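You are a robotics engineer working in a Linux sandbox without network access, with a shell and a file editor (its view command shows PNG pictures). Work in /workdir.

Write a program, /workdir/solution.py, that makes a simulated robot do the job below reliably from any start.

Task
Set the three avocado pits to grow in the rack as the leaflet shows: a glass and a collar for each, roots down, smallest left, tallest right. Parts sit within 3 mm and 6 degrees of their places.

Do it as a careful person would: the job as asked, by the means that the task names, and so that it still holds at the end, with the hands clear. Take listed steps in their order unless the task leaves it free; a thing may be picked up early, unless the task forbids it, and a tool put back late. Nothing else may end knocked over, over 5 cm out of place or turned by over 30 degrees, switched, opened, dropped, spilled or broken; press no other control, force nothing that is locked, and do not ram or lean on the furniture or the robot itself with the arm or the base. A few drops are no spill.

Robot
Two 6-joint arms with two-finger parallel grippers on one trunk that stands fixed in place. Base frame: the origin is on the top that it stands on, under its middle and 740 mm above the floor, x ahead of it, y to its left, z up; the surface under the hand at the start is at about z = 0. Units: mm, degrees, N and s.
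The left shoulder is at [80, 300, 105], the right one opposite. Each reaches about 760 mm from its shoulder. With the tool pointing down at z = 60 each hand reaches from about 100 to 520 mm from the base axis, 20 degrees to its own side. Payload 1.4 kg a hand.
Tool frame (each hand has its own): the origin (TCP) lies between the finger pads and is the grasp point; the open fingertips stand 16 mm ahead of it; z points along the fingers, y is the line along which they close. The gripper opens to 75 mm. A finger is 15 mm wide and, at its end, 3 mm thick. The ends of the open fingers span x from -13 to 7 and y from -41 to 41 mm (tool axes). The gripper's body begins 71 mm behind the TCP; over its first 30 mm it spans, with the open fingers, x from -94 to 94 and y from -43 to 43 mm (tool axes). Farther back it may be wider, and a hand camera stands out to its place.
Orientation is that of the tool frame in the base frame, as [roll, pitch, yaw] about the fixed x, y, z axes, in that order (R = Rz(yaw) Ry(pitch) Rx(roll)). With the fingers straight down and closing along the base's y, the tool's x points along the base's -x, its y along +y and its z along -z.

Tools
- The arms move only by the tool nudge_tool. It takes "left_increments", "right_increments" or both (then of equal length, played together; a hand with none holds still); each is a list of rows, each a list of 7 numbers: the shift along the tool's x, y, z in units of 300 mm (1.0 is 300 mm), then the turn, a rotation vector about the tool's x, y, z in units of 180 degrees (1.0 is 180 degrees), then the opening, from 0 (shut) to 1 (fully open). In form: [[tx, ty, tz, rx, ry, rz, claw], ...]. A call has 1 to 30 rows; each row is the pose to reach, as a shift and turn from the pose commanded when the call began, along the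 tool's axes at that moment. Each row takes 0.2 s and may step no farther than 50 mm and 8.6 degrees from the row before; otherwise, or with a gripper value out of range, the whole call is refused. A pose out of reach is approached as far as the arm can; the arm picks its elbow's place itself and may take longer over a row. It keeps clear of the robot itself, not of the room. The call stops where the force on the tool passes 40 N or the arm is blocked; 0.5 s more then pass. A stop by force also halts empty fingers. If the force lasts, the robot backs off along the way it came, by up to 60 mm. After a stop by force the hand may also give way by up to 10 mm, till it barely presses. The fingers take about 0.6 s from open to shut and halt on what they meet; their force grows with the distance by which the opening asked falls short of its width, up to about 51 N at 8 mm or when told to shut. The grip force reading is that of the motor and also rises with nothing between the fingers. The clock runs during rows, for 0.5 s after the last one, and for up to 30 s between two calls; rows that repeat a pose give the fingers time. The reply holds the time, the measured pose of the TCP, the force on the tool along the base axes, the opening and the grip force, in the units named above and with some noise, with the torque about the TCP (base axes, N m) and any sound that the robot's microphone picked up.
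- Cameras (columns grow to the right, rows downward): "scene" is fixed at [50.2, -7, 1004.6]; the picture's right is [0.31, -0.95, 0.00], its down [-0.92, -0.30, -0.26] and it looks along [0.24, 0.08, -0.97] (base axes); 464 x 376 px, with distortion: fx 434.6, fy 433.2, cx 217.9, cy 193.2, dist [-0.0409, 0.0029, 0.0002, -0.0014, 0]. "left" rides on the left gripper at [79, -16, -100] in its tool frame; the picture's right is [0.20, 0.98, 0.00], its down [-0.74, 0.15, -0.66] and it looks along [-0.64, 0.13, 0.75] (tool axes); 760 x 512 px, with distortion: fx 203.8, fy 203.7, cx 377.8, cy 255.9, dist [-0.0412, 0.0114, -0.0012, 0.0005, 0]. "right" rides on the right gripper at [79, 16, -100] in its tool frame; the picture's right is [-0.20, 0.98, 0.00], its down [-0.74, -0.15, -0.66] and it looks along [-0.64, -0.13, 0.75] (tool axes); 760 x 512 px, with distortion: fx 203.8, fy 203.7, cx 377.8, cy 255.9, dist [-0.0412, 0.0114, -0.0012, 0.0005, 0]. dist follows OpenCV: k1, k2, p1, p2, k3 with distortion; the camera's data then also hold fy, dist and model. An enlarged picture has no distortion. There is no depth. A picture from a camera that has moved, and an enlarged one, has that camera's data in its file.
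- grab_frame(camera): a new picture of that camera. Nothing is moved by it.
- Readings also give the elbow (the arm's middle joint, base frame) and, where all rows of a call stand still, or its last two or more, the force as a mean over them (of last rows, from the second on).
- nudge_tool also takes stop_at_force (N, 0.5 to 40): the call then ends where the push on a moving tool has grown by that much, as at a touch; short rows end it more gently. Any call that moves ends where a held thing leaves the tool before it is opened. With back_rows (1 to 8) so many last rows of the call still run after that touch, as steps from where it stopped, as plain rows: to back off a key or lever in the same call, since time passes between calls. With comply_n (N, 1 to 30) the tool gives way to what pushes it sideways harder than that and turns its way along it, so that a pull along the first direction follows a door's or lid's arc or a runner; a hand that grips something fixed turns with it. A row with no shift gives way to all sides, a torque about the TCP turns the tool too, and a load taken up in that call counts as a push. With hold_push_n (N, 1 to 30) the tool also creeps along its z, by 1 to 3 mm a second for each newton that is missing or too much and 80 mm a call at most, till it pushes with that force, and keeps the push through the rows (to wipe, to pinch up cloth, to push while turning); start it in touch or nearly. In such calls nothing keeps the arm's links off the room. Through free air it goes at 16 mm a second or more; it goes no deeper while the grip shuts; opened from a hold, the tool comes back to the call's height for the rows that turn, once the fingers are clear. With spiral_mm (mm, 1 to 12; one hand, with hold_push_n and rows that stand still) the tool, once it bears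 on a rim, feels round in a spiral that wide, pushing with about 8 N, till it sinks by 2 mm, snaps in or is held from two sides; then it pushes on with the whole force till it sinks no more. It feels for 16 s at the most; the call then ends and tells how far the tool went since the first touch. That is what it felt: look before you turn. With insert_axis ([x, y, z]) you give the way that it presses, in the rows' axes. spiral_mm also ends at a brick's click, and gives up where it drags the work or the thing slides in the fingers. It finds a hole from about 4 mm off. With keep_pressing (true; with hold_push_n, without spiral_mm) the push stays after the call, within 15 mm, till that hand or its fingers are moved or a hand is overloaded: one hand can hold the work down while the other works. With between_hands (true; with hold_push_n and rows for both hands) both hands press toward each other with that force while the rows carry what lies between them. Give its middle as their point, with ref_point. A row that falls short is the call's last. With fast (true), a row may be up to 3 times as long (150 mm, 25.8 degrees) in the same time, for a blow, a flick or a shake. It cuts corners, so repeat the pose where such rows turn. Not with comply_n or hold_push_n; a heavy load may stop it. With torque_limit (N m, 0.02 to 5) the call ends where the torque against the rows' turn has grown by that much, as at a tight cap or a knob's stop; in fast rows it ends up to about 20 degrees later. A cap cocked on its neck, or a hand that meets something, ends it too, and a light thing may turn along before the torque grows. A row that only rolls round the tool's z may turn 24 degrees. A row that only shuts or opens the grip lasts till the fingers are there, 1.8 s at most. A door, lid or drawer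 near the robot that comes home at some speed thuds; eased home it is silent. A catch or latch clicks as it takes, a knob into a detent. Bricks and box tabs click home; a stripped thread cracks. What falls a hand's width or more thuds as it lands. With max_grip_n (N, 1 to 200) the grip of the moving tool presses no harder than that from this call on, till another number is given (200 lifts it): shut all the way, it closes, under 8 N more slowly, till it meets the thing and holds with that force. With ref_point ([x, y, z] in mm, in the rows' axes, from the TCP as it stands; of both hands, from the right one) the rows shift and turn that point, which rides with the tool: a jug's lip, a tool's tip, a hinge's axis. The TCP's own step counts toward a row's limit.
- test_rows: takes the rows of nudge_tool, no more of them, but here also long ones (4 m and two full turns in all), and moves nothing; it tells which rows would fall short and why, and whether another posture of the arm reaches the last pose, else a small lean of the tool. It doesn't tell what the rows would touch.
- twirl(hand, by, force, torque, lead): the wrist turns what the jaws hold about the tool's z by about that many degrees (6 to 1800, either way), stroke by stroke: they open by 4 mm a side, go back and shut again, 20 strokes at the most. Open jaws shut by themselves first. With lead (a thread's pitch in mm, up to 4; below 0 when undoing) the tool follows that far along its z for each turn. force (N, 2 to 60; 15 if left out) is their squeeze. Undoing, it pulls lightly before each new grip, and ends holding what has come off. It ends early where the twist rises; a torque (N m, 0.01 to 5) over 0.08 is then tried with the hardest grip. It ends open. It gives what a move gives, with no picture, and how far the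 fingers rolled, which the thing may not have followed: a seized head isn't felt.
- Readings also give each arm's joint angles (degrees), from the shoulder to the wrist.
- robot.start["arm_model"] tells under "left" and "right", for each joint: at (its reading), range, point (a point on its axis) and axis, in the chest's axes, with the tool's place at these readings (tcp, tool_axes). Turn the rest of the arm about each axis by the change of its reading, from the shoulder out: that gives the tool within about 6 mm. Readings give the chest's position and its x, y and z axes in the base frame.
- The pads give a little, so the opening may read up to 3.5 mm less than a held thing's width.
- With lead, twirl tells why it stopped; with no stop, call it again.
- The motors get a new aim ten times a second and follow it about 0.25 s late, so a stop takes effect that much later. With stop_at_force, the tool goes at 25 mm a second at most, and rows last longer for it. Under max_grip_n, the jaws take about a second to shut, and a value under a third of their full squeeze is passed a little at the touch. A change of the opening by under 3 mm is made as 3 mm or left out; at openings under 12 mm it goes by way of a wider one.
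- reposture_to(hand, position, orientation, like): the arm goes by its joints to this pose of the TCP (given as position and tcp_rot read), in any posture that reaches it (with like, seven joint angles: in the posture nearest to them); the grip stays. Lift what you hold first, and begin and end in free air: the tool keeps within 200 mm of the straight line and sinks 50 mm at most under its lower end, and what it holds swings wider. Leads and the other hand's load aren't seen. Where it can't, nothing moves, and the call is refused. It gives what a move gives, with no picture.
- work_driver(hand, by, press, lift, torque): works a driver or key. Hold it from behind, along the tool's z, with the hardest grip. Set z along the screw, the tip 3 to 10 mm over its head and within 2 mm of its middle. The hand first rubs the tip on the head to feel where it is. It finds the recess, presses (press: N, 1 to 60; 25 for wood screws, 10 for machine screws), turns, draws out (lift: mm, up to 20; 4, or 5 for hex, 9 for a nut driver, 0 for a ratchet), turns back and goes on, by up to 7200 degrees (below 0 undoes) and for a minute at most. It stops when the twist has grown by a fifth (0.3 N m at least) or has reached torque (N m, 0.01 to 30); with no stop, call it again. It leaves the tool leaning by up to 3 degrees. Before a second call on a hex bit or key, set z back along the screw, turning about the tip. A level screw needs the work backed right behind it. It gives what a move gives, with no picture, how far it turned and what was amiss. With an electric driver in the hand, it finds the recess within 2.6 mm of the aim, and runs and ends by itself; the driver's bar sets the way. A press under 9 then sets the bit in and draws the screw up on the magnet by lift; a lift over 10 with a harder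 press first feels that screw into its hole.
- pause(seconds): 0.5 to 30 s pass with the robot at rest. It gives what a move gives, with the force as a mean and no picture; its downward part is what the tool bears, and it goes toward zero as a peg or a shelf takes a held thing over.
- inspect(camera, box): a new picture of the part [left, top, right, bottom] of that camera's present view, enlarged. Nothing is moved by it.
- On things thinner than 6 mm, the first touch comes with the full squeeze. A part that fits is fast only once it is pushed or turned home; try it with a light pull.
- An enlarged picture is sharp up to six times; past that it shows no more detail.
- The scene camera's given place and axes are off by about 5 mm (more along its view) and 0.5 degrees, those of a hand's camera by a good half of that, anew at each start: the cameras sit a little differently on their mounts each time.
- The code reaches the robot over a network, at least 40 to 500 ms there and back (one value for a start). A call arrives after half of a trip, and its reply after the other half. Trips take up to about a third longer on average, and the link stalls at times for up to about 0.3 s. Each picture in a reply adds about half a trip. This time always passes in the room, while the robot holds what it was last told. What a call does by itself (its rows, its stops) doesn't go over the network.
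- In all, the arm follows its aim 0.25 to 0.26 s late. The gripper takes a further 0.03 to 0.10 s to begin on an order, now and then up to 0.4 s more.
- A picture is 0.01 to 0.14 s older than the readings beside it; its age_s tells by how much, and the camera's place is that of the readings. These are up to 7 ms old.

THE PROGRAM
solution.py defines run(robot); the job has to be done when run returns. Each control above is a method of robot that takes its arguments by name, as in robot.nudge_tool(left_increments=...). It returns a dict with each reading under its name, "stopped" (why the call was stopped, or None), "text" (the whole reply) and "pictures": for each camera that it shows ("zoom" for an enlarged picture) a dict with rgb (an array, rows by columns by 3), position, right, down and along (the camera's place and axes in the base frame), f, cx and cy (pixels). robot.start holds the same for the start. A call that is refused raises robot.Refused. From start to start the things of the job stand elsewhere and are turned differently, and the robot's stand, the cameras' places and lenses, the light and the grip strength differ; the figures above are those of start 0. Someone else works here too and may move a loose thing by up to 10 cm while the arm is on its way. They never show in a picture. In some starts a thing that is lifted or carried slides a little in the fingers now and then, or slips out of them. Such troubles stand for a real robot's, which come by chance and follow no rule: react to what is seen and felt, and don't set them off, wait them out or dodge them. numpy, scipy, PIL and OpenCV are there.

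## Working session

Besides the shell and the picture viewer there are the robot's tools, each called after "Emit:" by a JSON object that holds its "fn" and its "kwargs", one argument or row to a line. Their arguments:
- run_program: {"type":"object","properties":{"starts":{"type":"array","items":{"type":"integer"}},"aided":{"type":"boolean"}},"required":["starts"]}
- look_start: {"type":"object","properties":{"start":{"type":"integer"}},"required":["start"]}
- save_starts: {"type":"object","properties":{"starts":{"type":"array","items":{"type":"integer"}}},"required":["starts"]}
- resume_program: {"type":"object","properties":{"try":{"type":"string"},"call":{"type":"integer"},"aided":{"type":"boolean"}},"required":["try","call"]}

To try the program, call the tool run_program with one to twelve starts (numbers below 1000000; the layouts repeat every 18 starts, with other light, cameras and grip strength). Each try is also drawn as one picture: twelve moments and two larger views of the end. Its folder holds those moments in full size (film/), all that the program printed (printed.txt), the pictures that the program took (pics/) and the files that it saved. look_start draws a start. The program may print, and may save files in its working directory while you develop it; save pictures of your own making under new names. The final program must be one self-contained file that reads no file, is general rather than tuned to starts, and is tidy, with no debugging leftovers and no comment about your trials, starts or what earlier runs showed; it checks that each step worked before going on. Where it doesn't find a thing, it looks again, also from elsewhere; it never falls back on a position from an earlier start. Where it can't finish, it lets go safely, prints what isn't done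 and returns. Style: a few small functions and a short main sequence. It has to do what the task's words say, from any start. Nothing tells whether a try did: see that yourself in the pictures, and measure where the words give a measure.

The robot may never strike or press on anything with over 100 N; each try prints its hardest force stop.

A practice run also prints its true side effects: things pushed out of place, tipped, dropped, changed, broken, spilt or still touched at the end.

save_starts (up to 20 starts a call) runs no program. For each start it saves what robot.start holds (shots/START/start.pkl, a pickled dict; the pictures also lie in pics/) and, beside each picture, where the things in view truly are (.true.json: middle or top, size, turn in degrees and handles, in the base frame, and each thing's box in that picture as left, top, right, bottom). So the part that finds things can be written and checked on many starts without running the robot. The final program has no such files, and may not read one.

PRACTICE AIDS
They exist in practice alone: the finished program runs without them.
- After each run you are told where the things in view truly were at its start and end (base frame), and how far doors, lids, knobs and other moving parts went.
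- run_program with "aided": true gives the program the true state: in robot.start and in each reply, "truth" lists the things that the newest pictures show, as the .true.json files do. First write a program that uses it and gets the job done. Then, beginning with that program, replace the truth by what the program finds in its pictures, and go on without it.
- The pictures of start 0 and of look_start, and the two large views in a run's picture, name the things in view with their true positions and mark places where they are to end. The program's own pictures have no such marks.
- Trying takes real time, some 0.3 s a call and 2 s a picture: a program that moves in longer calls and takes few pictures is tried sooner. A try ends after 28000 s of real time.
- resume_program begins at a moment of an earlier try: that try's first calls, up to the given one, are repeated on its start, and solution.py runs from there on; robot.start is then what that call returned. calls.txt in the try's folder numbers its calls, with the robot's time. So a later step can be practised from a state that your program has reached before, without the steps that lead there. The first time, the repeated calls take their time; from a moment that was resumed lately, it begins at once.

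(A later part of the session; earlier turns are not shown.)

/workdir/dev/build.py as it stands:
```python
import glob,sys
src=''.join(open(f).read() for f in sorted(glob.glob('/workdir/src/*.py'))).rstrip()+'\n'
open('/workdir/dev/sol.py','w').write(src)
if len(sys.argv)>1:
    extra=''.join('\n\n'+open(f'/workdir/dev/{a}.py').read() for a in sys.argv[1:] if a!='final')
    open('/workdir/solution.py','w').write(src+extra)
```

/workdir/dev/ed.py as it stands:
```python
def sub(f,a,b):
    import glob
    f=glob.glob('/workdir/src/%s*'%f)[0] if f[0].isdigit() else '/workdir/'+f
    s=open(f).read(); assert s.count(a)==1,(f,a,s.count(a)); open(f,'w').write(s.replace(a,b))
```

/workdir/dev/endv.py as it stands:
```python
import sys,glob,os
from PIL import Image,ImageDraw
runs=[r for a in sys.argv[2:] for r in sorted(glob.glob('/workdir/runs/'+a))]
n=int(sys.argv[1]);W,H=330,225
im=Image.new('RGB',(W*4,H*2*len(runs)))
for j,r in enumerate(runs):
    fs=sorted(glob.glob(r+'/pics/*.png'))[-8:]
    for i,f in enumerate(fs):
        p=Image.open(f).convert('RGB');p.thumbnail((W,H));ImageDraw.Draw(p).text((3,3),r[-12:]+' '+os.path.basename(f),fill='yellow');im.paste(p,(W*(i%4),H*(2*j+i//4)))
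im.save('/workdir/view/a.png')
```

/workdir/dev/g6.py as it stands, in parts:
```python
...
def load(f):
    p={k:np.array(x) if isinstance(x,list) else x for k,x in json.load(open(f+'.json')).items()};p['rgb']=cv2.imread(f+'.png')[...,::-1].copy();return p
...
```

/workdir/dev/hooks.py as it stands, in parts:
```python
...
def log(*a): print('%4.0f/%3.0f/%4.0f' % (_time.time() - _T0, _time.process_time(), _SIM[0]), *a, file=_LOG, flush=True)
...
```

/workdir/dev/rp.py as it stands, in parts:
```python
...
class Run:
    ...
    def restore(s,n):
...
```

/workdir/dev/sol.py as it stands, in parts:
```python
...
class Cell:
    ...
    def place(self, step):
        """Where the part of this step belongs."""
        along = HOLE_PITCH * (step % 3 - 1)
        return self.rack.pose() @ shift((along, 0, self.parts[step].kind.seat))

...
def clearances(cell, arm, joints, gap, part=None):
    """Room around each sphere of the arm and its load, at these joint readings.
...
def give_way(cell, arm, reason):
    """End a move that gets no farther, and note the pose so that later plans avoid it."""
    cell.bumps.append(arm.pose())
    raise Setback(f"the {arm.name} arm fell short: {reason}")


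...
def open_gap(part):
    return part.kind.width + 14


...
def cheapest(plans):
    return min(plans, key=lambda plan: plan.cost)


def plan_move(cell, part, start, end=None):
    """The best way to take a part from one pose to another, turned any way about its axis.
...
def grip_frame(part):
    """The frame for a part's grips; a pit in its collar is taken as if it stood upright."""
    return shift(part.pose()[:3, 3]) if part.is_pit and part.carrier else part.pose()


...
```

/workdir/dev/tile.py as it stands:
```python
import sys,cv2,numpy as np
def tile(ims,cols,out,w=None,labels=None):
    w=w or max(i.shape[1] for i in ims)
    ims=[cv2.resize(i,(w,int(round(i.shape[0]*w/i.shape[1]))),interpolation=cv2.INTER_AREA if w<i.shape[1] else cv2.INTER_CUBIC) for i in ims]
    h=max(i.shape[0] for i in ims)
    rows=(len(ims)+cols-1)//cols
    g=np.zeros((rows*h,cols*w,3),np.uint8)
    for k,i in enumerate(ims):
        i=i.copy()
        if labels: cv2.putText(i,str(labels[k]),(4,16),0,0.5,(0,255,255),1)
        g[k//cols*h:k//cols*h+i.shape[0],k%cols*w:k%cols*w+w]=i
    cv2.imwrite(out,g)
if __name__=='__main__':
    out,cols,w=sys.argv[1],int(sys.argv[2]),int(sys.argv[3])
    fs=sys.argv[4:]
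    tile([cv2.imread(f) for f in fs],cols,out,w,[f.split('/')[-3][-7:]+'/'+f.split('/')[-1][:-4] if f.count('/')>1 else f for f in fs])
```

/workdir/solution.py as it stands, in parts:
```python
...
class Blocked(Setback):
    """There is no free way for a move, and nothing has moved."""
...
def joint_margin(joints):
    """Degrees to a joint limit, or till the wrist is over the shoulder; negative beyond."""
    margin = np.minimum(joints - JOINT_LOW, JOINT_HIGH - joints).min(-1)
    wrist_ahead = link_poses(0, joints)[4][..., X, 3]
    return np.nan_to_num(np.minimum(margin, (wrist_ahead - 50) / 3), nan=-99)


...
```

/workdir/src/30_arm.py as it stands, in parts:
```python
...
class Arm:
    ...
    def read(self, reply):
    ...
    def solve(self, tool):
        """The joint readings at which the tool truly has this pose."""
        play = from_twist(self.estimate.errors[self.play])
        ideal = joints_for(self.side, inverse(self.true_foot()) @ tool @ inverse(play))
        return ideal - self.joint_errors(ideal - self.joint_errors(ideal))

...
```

```bash
cd /workdir/dev && cat > pl.py <<'E'
"""re-plan each PICK of runs; print the direct plan, its least room and what limits it"""
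from rp import *
import re
for d in sorted(x for p in sys.argv[1:] for x in glob.glob('/workdir/runs/'+p)):
    R=Run(d.split('/')[-1]);out=[]
    txt=open(d+'/log.txt').read()
    for m in re.finditer(r'STEP #(\d+) (\d) .*\n.*PICK #\d+ (.)\w+ (\w).* lean ([-\d]+)',txt):
        n,k=int(m[1]),int(m[2]);R.restore(max(x for x in R.ns if x<=n));c=R.cell;kind=c.parts[k].kind
        ps=[p for p in c.parts if p.kind is kind and p not in c.placed.values()]
        p=cheapest(plan_move(c,q,grip_frame(q),c.place(k)) for q in ps)
        if p.cost==np.inf: out.append(f'{m[3]}{m[4]}{m[5]}>INF');continue
        T=grip_frame(p.part)@p.grip;room=clearances(c,p.arm,p.arm.solve(T),open_gap(p.part),p.part).min()
        if k>5 or room<5: out.append('%s%s%s>%s%.0f(%.0f,r%.0f)'%(m[3],m[4],m[5],p.arm.name[0],np.degrees(np.arctan2(-p.grip[2,0],-p.grip[2,2])),room,abs(np.degrees(np.arcsin(T[2,1])))))
    print(d[-3:],*out,flush=True)
E
export OMP_NUM_THREADS=1; python3 pl.py '031*' > /tmp/p1 & python3 pl.py '032*' > /tmp/p2; wait; cat /tmp/p1 /tmp/p2
```

```text
108 lc24>l24(4,r0) lc24>l24(4,r0) lc24>l24(4,r0) rs75>INF rb82>r82(5,r10) rl82>r82(5,r10)
109 rc24>r24(4,r0) rc40>r40(3,r0) rc24>r24(4,r0) rs75>r75(6,r0) rb105>INF rb75>r75(9,r0) rl105>INF ll82>l90(7,r10)
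110 rc24>r24(4,r0) lc24>l24(3,r0) lc24>l24(4,r0) rs82>r90(11,r0) rb82>r90(10,r0) rl-75>INF rl82>r82(4,r0)
111 lc24>l24(4,r0) rc24>r24(4,r0) rc40>r40(3,r0) rs82>r90(12,r0) rb105>INF lb75>l75(9,r0) rl105>INF ll75>l82(5,r10) ll67>l75(3,r0)
112 lc24>l24(3,r0) lc24>l24(3,r0) rc40>r40(3,r0) rs82>r82(5,r10) rb82>r90(10,r0) rl90>r90(7,r10)
113 rc24>r24(4,r0) rc24>r24(3,r0) rc24>r24(3,r0) rc24>r24(4,r0) rc24>r24(4,r0) rs75>r75(9,r0) rb105>INF lb82>l82(5,r10) rl105>INF ll82>l82(5,r10)
114 lc40>r40(3,r0) lc24>l24(4,r0) lc24>l24(4,r0) rs90>r90(11,r0) rb82>r90(6,r0) rl82>r90(7,r10)
115 rc24>r24(4,r0) rc24>r24(3,r0) rc24>r24(4,r0) rc24>r24(4,r0) rs82>r82(4,r0) rb90>INF rb75>r75(9,r0) rl105>INF rl67>r75(4,r10)
116 lc24>l24(3,r0) lc24>l24(4,r0) lc16>l16(4,r0) rs82>r90(11,r0) rb-90>INF rb82>r82(5,r10) rl82>r82(5,r10)
117 lc24>l24(4,r0) lc24>l16(4,r0) rc40>r40(3,r0) rs75>r75(8,r0) rb-75>INF rb75>r75(4,r10) rl90>r90(7,r10)
118 lc24>l24(3,r0) lc24>l24(4,r0) lc24>l24(4,r0) lc16>l16(4,r0) rs90>r90(1,r0) rb-90>INF rb75>r82(10,r0) rl82>r90(11,r0)
119 lc24>l24(3,r0) lc16>l16(4,r0) lc0>INF lc-160>INF lc-180>INF rs90>r90(7,r10) rb82>r82(5,r10) rl-75>INF rl75>r75(9,r0)
120 lc24>l24(4,r0) lc24>l24(3,r0) lc24>l24(4,r0) lc16>l16(4,r0) lc16>l16(4,r0) rs82>r82(10,r0) rb82>r82(1,r20) rl90>r90(7,r10)
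121 lc24>l24(4,r0) lc24>l24(4,r0) rc40>r40(1,r0) rs82>r82(4,r0) rb82>r90(8,r0) rl82>r90(7,r10)
122 lc24>l24(4,r0) lc24>l24(4,r0) rc24>r24(4,r0) rs90>r90(6,r10) lb120>INF rb75>r75(9,r0) rl82>r82(5,r10)
123 lc24>l24(4,r0) rc24>r24(3,r0) rc40>r40(3,r0) rs75>r75(4,r10) rb82>r82(4,r0) rl82>r82(5,r10)
124 lc24>l24(3,r0) lc24>l24(4,r0) lc24>l24(3,r0) rs82>r90(12,r0) rb75>r82(5,r10) rl90>r90(7,r10)
125 lc16>l16(4,r0) rc24>l16(4,r0) rc40>r40(3,r0) rs75>INF rb-90>INF rb75>r75(9,r0) rl82>r82(5,r10)
```

```bash
cd /workdir/dev && cat > yw.py <<'E'
import pickle,glob,re,numpy as np,collections,sys
rel=[];ch=collections.defaultdict(list)
for d in sorted(x for p in sys.argv[1:] for x in glob.glob('/workdir/runs/'+p)):
    txt=open(d+'/log.txt').read()
    marks=[(int(m[1]),m[2]) for m in re.finditer(r'CHECK #(\d+) (\w+)',txt)]
    cm=[n for n,k in marks if k=='collar'];pm=[n for n,k in marks if k not in('collar','glass')]
    if len(cm)<3 or not pm: continue
    fs=sorted((int(f.split('/')[-1][:-4]),f) for f in glob.glob(d+'/st/*[0-9].pkl'))
    ser=collections.defaultdict(list)
    for n,f in fs:
        if n<cm[2]-3: continue
        T=pickle.load(open(f,'rb'))['truth'] or []
        for g in T:
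            if g['name']=='tall glass' and g['centre'][2]==65:
                for c in T:
                    if c['name']=='pit collar' and c['centre'][2]==113 and np.hypot(*(np.array(c['centre'])-g['centre'])[:2])<4:
                        key=[k for k in ser if np.hypot(k[0]-g['centre'][0],k[1]-g['centre'][1])<20] or [tuple(g['centre'][:2])]
                        v=(int(g['yaw']),int(c['yaw']-g['yaw'])%360)
                        if not ser[key[0]] or ser[key[0]][-1][1]!=v: ser[key[0]].append((n,v))
    print(d[-11:],pm,' | '.join('%d'%s[0][1][1]+''.join(' #%d:%+d/%+d'%(n,v[0]-s[0][1][0],v[1]-s[0][1][1]) for n,v in s[1:][-4:]) for s in ser.values()))
E
python3 yw.py '028*' '027*' '030*' '033*' | cut -c1-260
```

```text
028_start39 [384, 456, 532, 580] 120 | 290 #576:-1/+0 | 108 #454:+0/+1
028_start41 [448, 517, 582, 623] 351 #446:+0/+1 | 292 | 212
028_start42 [352, 394, 436] 86 | 3 #392:+1/+0 | 302
028_start43 [405, 496, 580, 651] 333 | 107 #622:+1/+3 | 304 #494:+0/+1
028_start44 [312, 380, 429] 290 | 15 | 22
028_start45 [445, 524, 572] 86 #443:+0/+1 | 162 | 317
028_start46 [343, 410, 451] 274 | 192 | 171 #408:+1/-1
028_start47 [341, 386, 451] 248 | 129 | 212
028_start48 [312, 364, 415] 76 | 200 | 293
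030_start10 [443, 526, 605] 291 | 202 | 169
/030_start2 [585, 658, 740] 356 #505:+0/-2 | 36 | 310
/030_start8 [634, 735, 823, 864] 171 #679:+0/+1 #756:+0/+0 | 287 #756:+0/+1 #813:+1/+6 | 41 #632:+0/-1
/033_start1 [537, 579, 689, 765] 291 | 293 | 43
033_start12 [774, 858] 324 | 235 #856:+0/+1 #956:+12/-3 #1086:+12/-2 #1101:+12/-3 | 185 #545:-1/+1 #673:-2/+4 #719:-4/+5 #956:+2/+6
033_start15 [575, 681, 807] 121 | 309 #511:+2/-1 | 106
033_start17 [570] 252 | 1 #568:-5/+4 | 102 #568:-1/+1
/033_start5 [516, 630, 739, 783, 900] 9 | 284 #676:+1/+0 #731:+1/-1 | 85
```

```bash
cd /workdir && python3 dev/build.py hooks sab2 && python3 -c "import solution"
```

```text
(no output)
```

Emit:
{"fn": "run_program", "kwargs": {
  "starts": [11,12,17,3],
  "aided": true
}}

```text
start 11: the program ran to its end; ended at 1324 s after 1017 calls; force stops 0; side effects: nursery glass0 was dropped, not set down; nursery collar1 was dropped, not set down; nursery collar2 was dropped, not set down; picture: runs/034_start11/film.png
truly, at the start (base frame, mm): sprouting rack middle [257.0, 57.0, 41.0], turned -159.0 degrees; tall glass middle [303.0, 250.0, 45.0], turned -152.0 degrees; pit collar middle [153.0, 226.0, 12.0], turned 162.0 degrees; tall glass middle [400.0, 194.0, 45.0], turned -89.0 degrees; pit collar middle [219.0, 324.0, 12.0], turned 175.0 degrees; tall glass middle [493.0, 296.0, 45.0], turned 125.0 degrees; pit collar middle [386.0, 308.0, 12.0], turned -15.0 degrees; split avocado pit middle [261.0, -241.0, 17.0], turned 14.0 degrees; budding avocado pit middle [148.0, -199.0, 17.0], turned 43.0 degrees; leafy avocado pit middle [449.0, -109.0, 17.0], turned 39.0 degrees; red cup middle [342.0, 424.0, 23.0], turned -90.0 degrees; cup lid middle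 [432.0, 420.0, 11.0], turned -90.0 degrees; cup lid middle [252.0, 416.0, 11.0], turned -90.0 degrees; purple cup middle [432.0, 513.0, 23.0], turned -90.0 degrees; white cup middle [342.0, 513.0, 23.0], turned -90.0 degrees; cup lid middle [252.0, 509.0, 11.0], turned -90.0 degrees
truly, at the end (base frame, mm): sprouting rack middle [259.0, 58.0, 41.0], turned -159.0 degrees; tall glass middle [259.0, 59.0, 65.0], turned -177.0 degrees; pit collar middle [331.0, 86.0, 113.0], turned -116.0 degrees; tall glass middle [185.0, 30.0, 65.0], turned 180.0 degrees; pit collar middle [258.0, 59.0, 113.0], turned -83.0 degrees; tall glass middle [331.0, 87.0, 65.0], turned 73.0 degrees; pit collar middle [186.0, 30.0, 113.0], turned 112.0 degrees; split avocado pit middle [331.0, 86.0, 120.0], turned 67.0 degrees; budding avocado pit middle [258.0, 59.0, 123.0], turned -31.0 degrees; leafy avocado pit middle [186.0, 29.0, 141.0], turned 102.0 degrees; cup lid middle [252.0, 416.0, 11.0], turned -90.0 degrees; red cup middle [342.0, 424.0, 23.0], turned -90.0 degrees
Setback: the left arm fell short: dropped.
Setback: the left arm fell short: dropped.
Setback: the left arm fell short: dropped.
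Setback: the left arm fell short: dropped.
Setback: the collar doesn't sit in its place.
Setback: the right arm fell short: something is in the way.
Setback: the collar isn't where it was.
Setback: the right arm fell short: dropped.
Setback: the right arm fell short: dropped.
Setback: the right arm fell short: dropped.
All parts are in place.

start 12: the program ran to its end; ended at 1066 s after 735 calls; force stops 0; side effects: none; picture: runs/034_start12/film.png
truly, at the start (base frame, mm): sprouting rack middle [328.0, 22.0, 41.0], turned 163.0 degrees; tall glass middle [366.0, 198.0, 45.0], turned 25.0 degrees; pit collar middle [127.0, 140.0, 12.0], turned -133.0 degrees; tall glass middle [437.0, 231.0, 45.0], turned 46.0 degrees; pit collar middle [221.0, 184.0, 12.0], turned -17.0 degrees; tall glass middle [493.0, 338.0, 45.0], turned -104.0 degrees; pit collar middle [314.0, 331.0, 12.0], turned -112.0 degrees; split avocado pit middle [342.0, -154.0, 17.0], turned 49.0 degrees; budding avocado pit middle [172.0, -146.0, 17.0], turned 22.0 degrees; leafy avocado pit middle [423.0, -241.0, 17.0], turned 51.0 degrees; red cup middle [342.0, 424.0, 23.0], turned -90.0 degrees; cup lid middle [432.0, 420.0, 11.0], turned -90.0 degrees; cup lid middle [252.0, 416.0, 11.0], turned -90.0 degrees; purple cup middle [432.0, 513.0, 23.0], turned -90.0 degrees; white cup middle [342.0, 513.0, 23.0], turned -90.0 degrees; cup lid middle [252.0, 509.0, 11.0], turned -90.0 degrees
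truly, at the end (base frame, mm): sprouting rack middle [328.0, 22.0, 41.0], turned 163.0 degrees; tall glass middle [402.0, 0.0, 65.0], turned -41.0 degrees; pit collar middle [328.0, 23.0, 113.0], turned -150.0 degrees; tall glass middle [328.0, 23.0, 65.0], turned 22.0 degrees; pit collar middle [402.0, 0.0, 113.0], turned 28.0 degrees; tall glass middle [254.0, 45.0, 65.0], turned -127.0 degrees; pit collar middle [255.0, 45.0, 113.0], turned 91.0 degrees; split avocado pit middle [402.0, 0.0, 120.0], turned -71.0 degrees; budding avocado pit middle [328.0, 23.0, 123.0], turned -121.0 degrees; leafy avocado pit middle [254.0, 45.0, 141.0], turned 78.0 degrees; red cup middle [342.0, 424.0, 23.0], turned -90.0 degrees
Setback: the left arm fell short: dropped.
Setback: the left arm fell short: dropped.
Setback: the left arm fell short: dropped.
Setback: the right arm fell short: dropped.
Setback: the right arm fell short: dropped.
Setback: the right arm fell short: dropped.
All parts are in place.

start 17: the program ran to its end; ended at 2287 s after 1357 calls; force stops 0; side effects: nursery glass0 was dropped, not set down; nursery collar1 was dropped, not set down; nursery glass2 was dropped, not set down; picture: runs/034_start17/film.png
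truly, at the start (base frame, mm): sprouting rack middle [287.0, -28.0, 41.0], turned -86.0 degrees; tall glass middle [398.0, 63.0, 45.0], turned -11.0 degrees; pit collar middle [140.0, 36.0, 12.0], turned -158.0 degrees; tall glass middle [327.0, 206.0, 45.0], turned 164.0 degrees; pit collar middle [163.0, 178.0, 12.0], turned -65.0 degrees; tall glass middle [418.0, 251.0, 45.0], turned -157.0 degrees; pit collar middle [298.0, 286.0, 12.0], turned -102.0 degrees; split avocado pit middle [249.0, -216.0, 17.0], turned -8.0 degrees; budding avocado pit middle [158.0, -217.0, 17.0], turned -8.0 degrees; leafy avocado pit middle [357.0, -270.0, 17.0], turned 41.0 degrees; cup lid middle [382.0, 370.0, 11.0], turned -90.0 degrees; red cup middle [292.0, 374.0, 23.0], turned -90.0 degrees; purple cup middle [382.0, 463.0, 23.0], turned -90.0 degrees; white cup middle [292.0, 463.0, 23.0], turned -90.0 degrees; cup lid middle [202.0, 366.0, 11.0], turned -90.0 degrees; yellow cup middle [382.0, 552.0, 23.0], turned -90.0 degrees
truly, at the end (base frame, mm): sprouting rack middle [287.0, -28.0, 41.0], turned -86.0 degrees; tall glass middle [286.0, -28.0, 65.0], turned -72.0 degrees; pit collar middle [286.0, -28.0, 113.0], turned 135.0 degrees; tall glass middle [281.0, 49.0, 65.0], turned 139.0 degrees; pit collar middle [292.0, -106.0, 113.0], turned -112.0 degrees; tall glass middle [292.0, -106.0, 65.0], turned -177.0 degrees; pit collar middle [281.0, 48.0, 113.0], turned -85.0 degrees; split avocado pit middle [281.0, 48.0, 120.0], turned 142.0 degrees; budding avocado pit middle [119.0, -298.0, 18.0], turned 159.0 degrees; leafy avocado pit middle [357.0, -270.0, 17.0], turned 41.0 degrees
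Setback: the left arm fell short: dropped.
Setback: the right arm fell short: dropped.
Setback: the left arm fell short: dropped.
Setback: the right arm fell short: dropped.
Setback: the right arm fell short: dropped.
Setback: no grip takes the split pit to its place.
Setback: the budding pit isn't to be seen.
Setback: no grip takes the split pit to its place.
Setback: the budding pit isn't to be seen.
Setback: no grip takes the budding pit to its place.
Setback: no grip takes the budding pit to its place.
Setback: no grip takes the budding pit to its place.
Setback: the budding pit isn't to be seen.
Setback: no grip takes the budding pit to its place.
Setback: no grip takes the budding pit to its place.
Setback: no grip takes the budding pit to its place.
Setback: no grip takes the budding pit to its place.
Not in place: budding pit, leafy pit

start 3: the program ran to its end; ended at 1276 s after 908 calls; force stops 0; side effects: none; picture: runs/034_start3/film.png
truly, at the start (base frame, mm): sprouting rack middle [281.0, -113.0, 41.0], turned -149.0 degrees; tall glass middle [313.0, 103.0, 45.0], turned 25.0 degrees; pit collar middle [123.0, 45.0, 12.0], turned -176.0 degrees; tall glass middle [445.0, 63.0, 45.0], turned -103.0 degrees; pit collar middle [131.0, 157.0, 12.0], turned -80.0 degrees; tall glass middle [381.0, 34.0, 45.0], turned 8.0 degrees; pit collar middle [456.0, 161.0, 12.0], turned -150.0 degrees; split avocado pit middle [360.0, -332.0, 17.0], turned -2.0 degrees; budding avocado pit middle [255.0, -323.0, 17.0], turned 49.0 degrees; leafy avocado pit middle [455.0, -327.0, 17.0], turned 50.0 degrees; red cup middle [342.0, 274.0, 23.0], turned -90.0 degrees; cup lid middle [432.0, 270.0, 11.0], turned -90.0 degrees; purple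 cup middle [432.0, 363.0, 23.0], turned -90.0 degrees; white cup middle [342.0, 363.0, 23.0], turned -90.0 degrees; yellow cup middle [432.0, 452.0, 23.0], turned -90.0 degrees; cup lid middle [252.0, 266.0, 11.0], turned -90.0 degrees
truly, at the end (base frame, mm): sprouting rack middle [281.0, -112.0, 41.0], turned -149.0 degrees; tall glass middle [348.0, -73.0, 65.0], turned 24.0 degrees; pit collar middle [215.0, -153.0, 113.0], turned 102.0 degrees; tall glass middle [282.0, -112.0, 65.0], turned -75.0 degrees; pit collar middle [282.0, -112.0, 113.0], turned -177.0 degrees; tall glass middle [215.0, -153.0, 65.0], turned -3.0 degrees; pit collar middle [349.0, -73.0, 113.0], turned 138.0 degrees; split avocado pit middle [349.0, -74.0, 120.0], turned -44.0 degrees; budding avocado pit middle [282.0, -112.0, 123.0], turned 39.0 degrees; leafy avocado pit middle [215.0, -154.0, 141.0], turned 105.0 degrees; pit nursery leaflet middle [606.0, -185.0, 133.0], turned -93.0 degrees; cup lid middle [252.0, 266.0, 11.0], turned -90.0 degrees; red cup middle [342.0, 274.0, 23.0], turned -90.0 degrees; cup lid middle [432.0, 270.0, 11.0], turned -90.0 degrees; cup lid middle [252.0, 359.0, 11.0], turned -90.0 degrees; white cup middle [342.0, 363.0, 23.0], turned -90.0 degrees
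Setback: the right arm fell short: stopped in row 5 (right hand): the held thing left the tool; the commanded pose is now the measured one.
Setback: the right arm fell short: dropped.
Setback: the left arm fell short: dropped.
Setback: the right arm fell short: dropped.
Setback: the right arm fell short: dropped.
Setback: the left arm fell short: stopped in row 6 (left hand): the held thing left the tool; the commanded pose is now the measured one.
Setback: the right arm fell short: dropped.
Setback: the right arm fell short: dropped.
Setback: the right arm fell short: dropped.
All parts are in place.
```

```bash
cd /workdir/dev && python3 - <<'E'
from ed import sub
sub('80','''        if not clearances(cell, arm, arm.solve(tool), arm.gap, part).min() > -4:
            raise Blocked(f"there is no room to take the {part.name} as planned")
''','''        joints = arm.solve(tool)
        if joint_margin(joints) < -1 or clearances(cell, arm, joints, arm.gap, part).min() < -4:
            give_way(cell, arm, f"there is no room to take the {part.name} as planned")
''')
E
cd /workdir && python3 dev/build.py final && python3 -c "import solution" && wc -l solution.py && awk 'length>100' solution.py; grep -n -i "open(\|pickle\|truth\|debug\|trial\|start [0-9]\|TODO" solution.py; grep -n "print(" solution.py; cp solution.py dev/final_a.py
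```

```text
1811 solution.py
689:    steps = TRIALS @ np.linalg.cholesky(scatter).T
703:TRIALS = np.random.default_rng(0).normal(size=(48, 6)) * np.linspace(0, 1.5, 48)[:, None]
1805:            print(f"Setback: {setback}.")
1811:    print("Not in place: " + ", ".join(missing) if missing else "All parts are in place.")
```

Emit:
{"fn": "run_program", "kwargs": {
  "starts": [2016,3025,4034,5043,6052,7061,8070,9079,10088]
}}

```text
start 2016: the program ran to its end; ended at 594 s after 531 calls; force stops 0; side effects: none; picture: runs/035_start2016/film.png
truly, at the start (base frame, mm): sprouting rack middle [273.0, -29.0, 41.0], turned 13.0 degrees; tall glass middle [347.0, 177.0, 45.0], turned 158.0 degrees; pit collar middle [263.0, 96.0, 12.0], turned -77.0 degrees; tall glass middle [548.0, 304.0, 45.0], turned -79.0 degrees; pit collar middle [267.0, 223.0, 12.0], turned -121.0 degrees; tall glass middle [422.0, 251.0, 45.0], turned 50.0 degrees; pit collar middle [277.0, 319.0, 12.0], turned -72.0 degrees; split avocado pit middle [238.0, -180.0, 17.0], turned 18.0 degrees; budding avocado pit middle [154.0, -191.0, 17.0], turned 49.0 degrees; leafy avocado pit middle [403.0, -209.0, 17.0], turned 35.0 degrees; red cup middle [342.0, 424.0, 23.0], turned -90.0 degrees; cup lid middle [432.0, 420.0, 11.0], turned -90.0 degrees; cup lid middle [252.0, 416.0, 11.0], turned -90.0 degrees; purple cup middle [432.0, 513.0, 23.0], turned -90.0 degrees; white cup middle [342.0, 513.0, 23.0], turned -90.0 degrees; cup lid middle [252.0, 509.0, 11.0], turned -90.0 degrees
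truly, at the end (base frame, mm): sprouting rack middle [273.0, -29.0, 41.0], turned 13.0 degrees; tall glass middle [273.0, -30.0, 65.0], turned 122.0 degrees; pit collar middle [273.0, -29.0, 113.0], turned -35.0 degrees; tall glass middle [349.0, -12.0, 65.0], turned -120.0 degrees; pit collar middle [197.0, -46.0, 113.0], turned -129.0 degrees; tall glass middle [197.0, -46.0, 65.0], turned -16.0 degrees; pit collar middle [348.0, -12.0, 113.0], turned -169.0 degrees; split avocado pit middle [197.0, -46.0, 120.0], turned 83.0 degrees; budding avocado pit middle [273.0, -29.0, 123.0], turned 93.0 degrees; leafy avocado pit middle [348.0, -12.0, 141.0], turned 64.0 degrees; cup lid middle [252.0, 416.0, 11.0], turned -90.0 degrees; red cup middle [342.0, 424.0, 23.0], turned -90.0 degrees; pit nursery leaflet middle [562.0, 27.0, 133.0], turned -90.0 degrees; cup lid middle [432.0, 420.0, 11.0], turned -90.0 degrees; cup lid middle [252.0, 509.0, 11.0], turned -90.0 degrees; white cup middle [342.0, 513.0, 23.0], turned -90.0 degrees
All parts are in place.

start 3025: the program ran to its end; ended at 611 s after 464 calls; force stops 0; side effects: none; picture: runs/035_start3025/film.png
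truly, at the start (base frame, mm): sprouting rack middle [266.0, -173.0, 41.0], turned 164.0 degrees; tall glass middle [292.0, 34.0, 45.0], turned -26.0 degrees; pit collar middle [195.0, -28.0, 12.0], turned -8.0 degrees; tall glass middle [434.0, -49.0, 45.0], turned 59.0 degrees; pit collar middle [339.0, 144.0, 12.0], turned -95.0 degrees; tall glass middle [524.0, 66.0, 45.0], turned -102.0 degrees; pit collar middle [419.0, 50.0, 12.0], turned 16.0 degrees; split avocado pit middle [328.0, -347.0, 17.0], turned -13.0 degrees; budding avocado pit middle [244.0, -427.0, 17.0], turned 21.0 degrees; leafy avocado pit middle [436.0, -388.0, 17.0], turned 41.0 degrees; purple cup middle [432.0, 313.0, 23.0], turned -90.0 degrees; white cup middle [342.0, 313.0, 23.0], turned -90.0 degrees; red cup middle [342.0, 224.0, 23.0], turned -90.0 degrees; cup lid middle [432.0, 220.0, 11.0], turned -90.0 degrees; yellow cup middle [432.0, 402.0, 23.0], turned -90.0 degrees; green cup middle [342.0, 402.0, 23.0], turned -90.0 degrees
truly, at the end (base frame, mm): sprouting rack middle [266.0, -173.0, 41.0], turned 164.0 degrees; tall glass middle [266.0, -173.0, 65.0], turned -65.0 degrees; pit collar middle [266.0, -172.0, 113.0], turned -135.0 degrees; tall glass middle [341.0, -195.0, 65.0], turned 54.0 degrees; pit collar middle [192.0, -151.0, 113.0], turned -91.0 degrees; tall glass middle [191.0, -151.0, 65.0], turned -139.0 degrees; pit collar middle [341.0, -195.0, 113.0], turned -12.0 degrees; split avocado pit middle [341.0, -195.0, 120.0], turned 44.0 degrees; budding avocado pit middle [266.0, -173.0, 123.0], turned -96.0 degrees; leafy avocado pit middle [192.0, -151.0, 141.0], turned -95.0 degrees; red cup middle [342.0, 224.0, 23.0], turned -90.0 degrees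; cup lid middle [252.0, 216.0, 11.0], turned -90.0 degrees; cup lid middle [432.0, 220.0, 11.0], turned -90.0 degrees; pit nursery leaflet middle [594.0, -198.0, 133.0], turned -92.0 degrees; white cup middle [342.0, 313.0, 23.0], turned -90.0 degrees; cup lid middle [252.0, 309.0, 11.0], turned -90.0 degrees
All parts are in place.

start 4034: the program ran to its end; ended at 524 s after 448 calls; force stops 0; side effects: none; picture: runs/035_start4034/film.png
truly, at the start (base frame, mm): sprouting rack middle [372.0, 8.0, 41.0], turned 94.0 degrees; tall glass middle [280.0, 220.0, 45.0], turned -12.0 degrees; pit collar middle [173.0, 91.0, 12.0], turned 27.0 degrees; tall glass middle [374.0, 227.0, 45.0], turned 119.0 degrees; pit collar middle [227.0, 316.0, 12.0], turned 156.0 degrees; tall glass middle [397.0, 302.0, 45.0], turned -77.0 degrees; pit collar middle [321.0, 303.0, 12.0], turned 80.0 degrees; split avocado pit middle [280.0, -197.0, 17.0], turned 36.0 degrees; budding avocado pit middle [153.0, -185.0, 17.0], turned 47.0 degrees; leafy avocado pit middle [449.0, -238.0, 17.0], turned 29.0 degrees; red cup middle [342.0, 424.0, 23.0], turned -90.0 degrees; cup lid middle [432.0, 420.0, 11.0], turned -90.0 degrees; cup lid middle [252.0, 416.0, 11.0], turned -90.0 degrees; purple cup middle [432.0, 513.0, 23.0], turned -90.0 degrees; white cup middle [342.0, 513.0, 23.0], turned -90.0 degrees; pit nursery leaflet middle [591.0, 89.0, 133.0], turned -92.0 degrees
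truly, at the end (base frame, mm): sprouting rack middle [372.0, 8.0, 41.0], turned 94.0 degrees; tall glass middle [377.0, -70.0, 65.0], turned -21.0 degrees; pit collar middle [377.0, -70.0, 113.0], turned -40.0 degrees; tall glass middle [372.0, 7.0, 65.0], turned 42.0 degrees; pit collar middle [366.0, 86.0, 113.0], turned 150.0 degrees; tall glass middle [367.0, 85.0, 65.0], turned -163.0 degrees; pit collar middle [372.0, 8.0, 113.0], turned -17.0 degrees; split avocado pit middle [378.0, -69.0, 120.0], turned 74.0 degrees; budding avocado pit middle [372.0, 8.0, 123.0], turned 13.0 degrees; leafy avocado pit middle [366.0, 85.0, 141.0], turned 24.0 degrees; red cup middle [342.0, 424.0, 23.0], turned -90.0 degrees; pit nursery leaflet middle [591.0, 89.0, 133.0], turned -92.0 degrees; cup lid middle [432.0, 420.0, 11.0], turned -90.0 degrees; white cup middle [342.0, 513.0, 23.0], turned -90.0 degrees
All parts are in place.

start 5043: the program ran to its end; ended at 675 s after 504 calls; force stops 0; side effects: none; picture: runs/035_start5043/film.png
truly, at the start (base frame, mm): sprouting rack middle [281.0, -113.0, 41.0], turned -149.0 degrees; tall glass middle [313.0, 103.0, 45.0], turned 25.0 degrees; pit collar middle [123.0, 45.0, 12.0], turned -176.0 degrees; tall glass middle [445.0, 63.0, 45.0], turned -103.0 degrees; pit collar middle [131.0, 157.0, 12.0], turned -80.0 degrees; tall glass middle [381.0, 34.0, 45.0], turned 8.0 degrees; pit collar middle [456.0, 161.0, 12.0], turned -150.0 degrees; split avocado pit middle [360.0, -332.0, 17.0], turned -2.0 degrees; budding avocado pit middle [255.0, -323.0, 17.0], turned 49.0 degrees; leafy avocado pit middle [455.0, -327.0, 17.0], turned 50.0 degrees; red cup middle [342.0, 274.0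, 23.0], turned -90.0 degrees; cup lid middle [432.0, 270.0, 11.0], turned -90.0 degrees; purple cup middle [432.0, 363.0, 23.0], turned -90.0 degrees; white cup middle [342.0, 363.0, 23.0], turned -90.0 degrees; yellow cup middle [432.0, 452.0, 23.0], turned -90.0 degrees; cup lid middle [252.0, 266.0, 11.0], turned -90.0 degrees
truly, at the end (base frame, mm): sprouting rack middle [281.0, -112.0, 41.0], turned -149.0 degrees; tall glass middle [349.0, -72.0, 65.0], turned 25.0 degrees; pit collar middle [281.0, -112.0, 113.0], turned 106.0 degrees; tall glass middle [282.0, -113.0, 65.0], turned -78.0 degrees; pit collar middle [214.0, -153.0, 113.0], turned -139.0 degrees; tall glass middle [214.0, -153.0, 65.0], turned 30.0 degrees; pit collar middle [349.0, -73.0, 113.0], turned 151.0 degrees; split avocado pit middle [349.0, -73.0, 120.0], turned 71.0 degrees; budding avocado pit middle [281.0, -112.0, 123.0], turned 34.0 degrees; leafy avocado pit middle [214.0, -153.0, 141.0], turned -116.0 degrees; cup lid middle [252.0, 266.0, 11.0], turned -90.0 degrees; pit nursery leaflet middle [605.0, -185.0, 133.0], turned -93.0 degrees; red cup middle [342.0, 274.0, 23.0], turned -90.0 degrees
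All parts are in place.

start 6052: the program ran to its end; ended at 485 s after 474 calls; force stops 0; side effects: none; picture: runs/035_start6052/film.png
truly, at the start (base frame, mm): sprouting rack middle [306.0, -38.0, 41.0], turned -3.0 degrees; tall glass middle [350.0, 98.0, 45.0], turned -37.0 degrees; pit collar middle [244.0, 81.0, 12.0], turned -127.0 degrees; tall glass middle [455.0, 86.0, 45.0], turned -85.0 degrees; pit collar middle [144.0, 157.0, 12.0], turned 160.0 degrees; tall glass middle [438.0, 241.0, 45.0], turned -17.0 degrees; pit collar middle [236.0, 210.0, 12.0], turned 50.0 degrees; split avocado pit middle [472.0, -175.0, 17.0], turned 37.0 degrees; budding avocado pit middle [252.0, -279.0, 17.0], turned 29.0 degrees; leafy avocado pit middle [419.0, -338.0, 17.0], turned 63.0 degrees; red cup middle [342.0, 324.0, 23.0], turned -90.0 degrees; cup lid middle [432.0, 320.0, 11.0], turned -90.0 degrees; purple cup middle [432.0, 413.0, 23.0], turned -90.0 degrees; white cup middle [342.0, 413.0, 23.0], turned -90.0 degrees; cup lid middle [252.0, 316.0, 11.0], turned -90.0 degrees; cup lid middle [252.0, 409.0, 11.0], turned -90.0 degrees
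truly, at the end (base frame, mm): sprouting rack middle [306.0, -38.0, 41.0], turned -3.0 degrees; tall glass middle [384.0, -43.0, 65.0], turned -10.0 degrees; pit collar middle [307.0, -38.0, 113.0], turned -81.0 degrees; tall glass middle [306.0, -38.0, 65.0], turned -106.0 degrees; pit collar middle [385.0, -43.0, 113.0], turned 48.0 degrees; tall glass middle [228.0, -34.0, 65.0], turned -81.0 degrees; pit collar middle [228.0, -34.0, 113.0], turned 49.0 degrees; split avocado pit middle [228.0, -34.0, 120.0], turned 75.0 degrees; budding avocado pit middle [307.0, -38.0, 123.0], turned 77.0 degrees; leafy avocado pit middle [385.0, -43.0, 141.0], turned 56.0 degrees; cup lid middle [252.0, 316.0, 11.0], turned -90.0 degrees; red cup middle [342.0, 324.0, 23.0], turned -90.0 degrees; cup lid middle [252.0, 409.0, 11.0], turned -90.0 degrees; cup lid middle [432.0, 320.0, 11.0], turned -90.0 degrees; white cup middle [342.0, 413.0, 23.0], turned -90.0 degrees; purple cup middle [432.0, 413.0, 23.0], turned -90.0 degrees
All parts are in place.

start 7061: the program ran to its end; ended at 753 s after 542 calls; force stops 0; side effects: none; picture: runs/035_start7061/film.png
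truly, at the start (base frame, mm): sprouting rack middle [307.0, -237.0, 41.0], turned -168.0 degrees; tall glass middle [314.0, -51.0, 45.0], turned -118.0 degrees; pit collar middle [221.0, -5.0, 12.0], turned -83.0 degrees; tall glass middle [404.0, 48.0, 45.0], turned -123.0 degrees; pit collar middle [209.0, 138.0, 12.0], turned 8.0 degrees; tall glass middle [491.0, 144.0, 45.0], turned 121.0 degrees; pit collar middle [315.0, 128.0, 12.0], turned 166.0 degrees; split avocado pit middle [297.0, -369.0, 17.0], turned 9.0 degrees; budding avocado pit middle [208.0, -387.0, 17.0], turned 0.0 degrees; leafy avocado pit middle [430.0, -456.0, 17.0], turned 29.0 degrees; purple cup middle [432.0, 313.0, 23.0], turned -90.0 degrees; white cup middle [342.0, 313.0, 23.0], turned -90.0 degrees; red cup middle [342.0, 224.0, 23.0], turned -90.0 degrees; cup lid middle [432.0, 220.0, 11.0], turned -90.0 degrees; yellow cup middle [432.0, 402.0, 23.0], turned -90.0 degrees; green cup middle [342.0, 402.0, 23.0], turned -90.0 degrees
truly, at the end (base frame, mm): sprouting rack middle [307.0, -237.0, 41.0], turned -168.0 degrees; tall glass middle [382.0, -222.0, 65.0], turned -168.0 degrees; pit collar middle [382.0, -221.0, 113.0], turned -170.0 degrees; tall glass middle [306.0, -237.0, 65.0], turned -163.0 degrees; pit collar middle [230.0, -253.0, 113.0], turned -91.0 degrees; tall glass middle [230.0, -253.0, 65.0], turned 43.0 degrees; pit collar middle [306.0, -238.0, 113.0], turned 110.0 degrees; split avocado pit middle [382.0, -221.0, 120.0], turned -19.0 degrees; budding avocado pit middle [306.0, -238.0, 123.0], turned -45.0 degrees; leafy avocado pit middle [230.0, -253.0, 141.0], turned -83.0 degrees; cup lid middle [252.0, 216.0, 11.0], turned -90.0 degrees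; red cup middle [342.0, 224.0, 23.0], turned -90.0 degrees; pit nursery leaflet middle [595.0, -190.0, 133.0], turned -90.0 degrees; cup lid middle [432.0, 220.0, 11.0], turned -90.0 degrees; cup lid middle [252.0, 309.0, 11.0], turned -90.0 degrees
All parts are in place.

start 8070: the program ran to its end; ended at 563 s after 492 calls; force stops 0; side effects: none; picture: runs/035_start8070/film.png
truly, at the start (base frame, mm): sprouting rack middle [370.0, -61.0, 41.0], turned 174.0 degrees; tall glass middle [333.0, 102.0, 45.0], turned 161.0 degrees; pit collar middle [224.0, 155.0, 12.0], turned -42.0 degrees; tall glass middle [457.0, 151.0, 45.0], turned -132.0 degrees; pit collar middle [323.0, 181.0, 12.0], turned -100.0 degrees; tall glass middle [496.0, 293.0, 45.0], turned 92.0 degrees; pit collar middle [420.0, 246.0, 12.0], turned -37.0 degrees; split avocado pit middle [275.0, -231.0, 17.0], turned 16.0 degrees; budding avocado pit middle [184.0, -212.0, 17.0], turned 22.0 degrees; leafy avocado pit middle [452.0, -225.0, 17.0], turned 53.0 degrees; red cup middle [342.0, 424.0, 23.0], turned -90.0 degrees; cup lid middle [432.0, 420.0, 11.0], turned -90.0 degrees; cup lid middle [252.0, 416.0, 11.0], turned -90.0 degrees; purple cup middle [432.0, 513.0, 23.0], turned -90.0 degrees; white cup middle [342.0, 513.0, 23.0], turned -90.0 degrees; cup lid middle [252.0, 509.0, 11.0], turned -90.0 degrees
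truly, at the end (base frame, mm): sprouting rack middle [370.0, -61.0, 41.0], turned 174.0 degrees; tall glass middle [448.0, -69.0, 65.0], turned 154.0 degrees; pit collar middle [293.0, -53.0, 113.0], turned -62.0 degrees; tall glass middle [370.0, -61.0, 65.0], turned -144.0 degrees; pit collar middle [370.0, -61.0, 113.0], turned -152.0 degrees; tall glass middle [293.0, -53.0, 65.0], turned 46.0 degrees; pit collar middle [448.0, -69.0, 113.0], turned -132.0 degrees; split avocado pit middle [448.0, -69.0, 120.0], turned 64.0 degrees; budding avocado pit middle [370.0, -60.0, 123.0], turned 65.0 degrees; leafy avocado pit middle [293.0, -53.0, 141.0], turned 64.0 degrees; pit nursery leaflet middle [629.0, -47.0, 133.0], turned -91.0 degrees; red cup middle [342.0, 424.0, 23.0], turned -90.0 degrees; cup lid middle [252.0, 416.0, 11.0], turned -90.0 degrees; cup lid middle [432.0, 420.0, 11.0], turned -90.0 degrees
All parts are in place.

start 9079: the program ran to its end; ended at 663 s after 472 calls; force stops 0; side effects: none; picture: runs/035_start9079/film.png
truly, at the start (base frame, mm): sprouting rack middle [312.0, -279.0, 41.0], turned -107.0 degrees; tall glass middle [417.0, -67.0, 45.0], turned -79.0 degrees; pit collar middle [165.0, -136.0, 12.0], turned -85.0 degrees; tall glass middle [534.0, -53.0, 45.0], turned -26.0 degrees; pit collar middle [189.0, 20.0, 12.0], turned 118.0 degrees; tall glass middle [421.0, 15.0, 45.0], turned -72.0 degrees; pit collar middle [265.0, -82.0, 12.0], turned -86.0 degrees; split avocado pit middle [336.0, -503.0, 17.0], turned 5.0 degrees; budding avocado pit middle [169.0, -455.0, 17.0], turned 45.0 degrees; leafy avocado pit middle [396.0, -522.0, 17.0], turned 47.0 degrees; yellow cup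 middle [432.0, 302.0, 23.0], turned -90.0 degrees; green cup middle [342.0, 302.0, 23.0], turned -90.0 degrees; purple cup middle [432.0, 213.0, 23.0], turned -90.0 degrees; white cup middle [342.0, 213.0, 23.0], turned -90.0 degrees; cup lid middle [462.0, 410.0, 11.0], turned -90.0 degrees; cup lid middle [252.0, 302.0, 11.0], turned -90.0 degrees
truly, at the end (base frame, mm): sprouting rack middle [312.0, -279.0, 41.0], turned -107.0 degrees; tall glass middle [335.0, -205.0, 65.0], turned -114.0 degrees; pit collar middle [290.0, -353.0, 113.0], turned 180.0 degrees; tall glass middle [290.0, -353.0, 65.0], turned -83.0 degrees; pit collar middle [312.0, -279.0, 113.0], turned 31.0 degrees; tall glass middle [312.0, -279.0, 65.0], turned -107.0 degrees; pit collar middle [335.0, -205.0, 113.0], turned -143.0 degrees; split avocado pit middle [335.0, -205.0, 120.0], turned -7.0 degrees; budding avocado pit middle [312.0, -279.0, 123.0], turned 19.0 degrees; leafy avocado pit middle [290.0, -354.0, 141.0], turned -36.0 degrees; red cup middle [342.0, 124.0, 23.0], turned -90.0 degrees; cup lid middle [252.0, 116.0, 11.0], turned -90.0 degrees; cup lid middle [432.0, 120.0, 11.0], turned -90.0 degrees; white cup middle [342.0, 213.0, 23.0], turned -90.0 degrees; cup lid middle [252.0, 209.0, 11.0], turned -90.0 degrees; purple cup middle [432.0, 213.0, 23.0], turned -90.0 degrees
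All parts are in place.

start 10088: the program ran to its end; ended at 684 s after 539 calls; force stops 0; side effects: none; picture: runs/035_start10088/film.png
truly, at the start (base frame, mm): sprouting rack middle [262.0, 7.0, 41.0], turned -177.0 degrees; tall glass middle [447.0, 207.0, 45.0], turned 89.0 degrees; tall glass middle [351.0, 167.0, 45.0], turned 83.0 degrees; pit collar middle [232.0, 311.0, 12.0], turned -43.0 degrees; tall glass middle [448.0, 289.0, 45.0], turned 46.0 degrees; pit collar middle [329.0, 270.0, 12.0], turned 108.0 degrees; split avocado pit middle [299.0, -233.0, 17.0], turned 40.0 degrees; budding avocado pit middle [205.0, -235.0, 17.0], turned -13.0 degrees; leafy avocado pit middle [419.0, -255.0, 17.0], turned 28.0 degrees; cup lid middle [432.0, 420.0, 11.0], turned -90.0 degrees; red cup middle [342.0, 424.0, 23.0], turned -90.0 degrees; cup lid middle [252.0, 416.0, 11.0], turned -90.0 degrees; purple cup middle [432.0, 513.0, 23.0], turned -90.0 degrees; white cup middle [342.0, 513.0, 23.0], turned -90.0 degrees; cup lid middle [252.0, 509.0, 11.0], turned -90.0 degrees; yellow cup middle [432.0, 602.0, 23.0], turned -90.0 degrees
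truly, at the end (base frame, mm): sprouting rack middle [262.0, 7.0, 41.0], turned -177.0 degrees; tall glass middle [262.0, 6.0, 65.0], turned 72.0 degrees; pit collar middle [261.0, 6.0, 113.0], turned 11.0 degrees; tall glass middle [340.0, 10.0, 65.0], turned 66.0 degrees; pit collar middle [184.0, 2.0, 113.0], turned -40.0 degrees; tall glass middle [184.0, 2.0, 65.0], turned -31.0 degrees; pit collar middle [340.0, 10.0, 113.0], turned 16.0 degrees; split avocado pit middle [340.0, 10.0, 120.0], turned 83.0 degrees; budding avocado pit middle [261.0, 6.0, 123.0], turned 47.0 degrees; leafy avocado pit middle [184.0, 2.0, 141.0], turned 83.0 degrees; cup lid middle [252.0, 416.0, 11.0], turned -90.0 degrees; red cup middle [342.0, 424.0, 23.0], turned -90.0 degrees; cup lid middle [432.0, 420.0, 11.0], turned -90.0 degrees; cup lid middle [252.0, 509.0, 11.0], turned -90.0 degrees; white cup middle [342.0, 513.0, 23.0], turned -90.0 degrees; pit nursery leaflet middle [604.0, 26.0, 133.0], turned -86.0 degrees
Setback: the collar isn't where it was.
All parts are in place.
```

```bash
cd /workdir; cmp solution.py dev/final_a.py && echo same; wc -l solution.py; ls; cd dev; python3 endv.py 4 '035_start2016'
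```

```text
same
1811 solution.py
dev
log.txt
ov
pics
runs
shots
solution.py
src
st
start0
view
```

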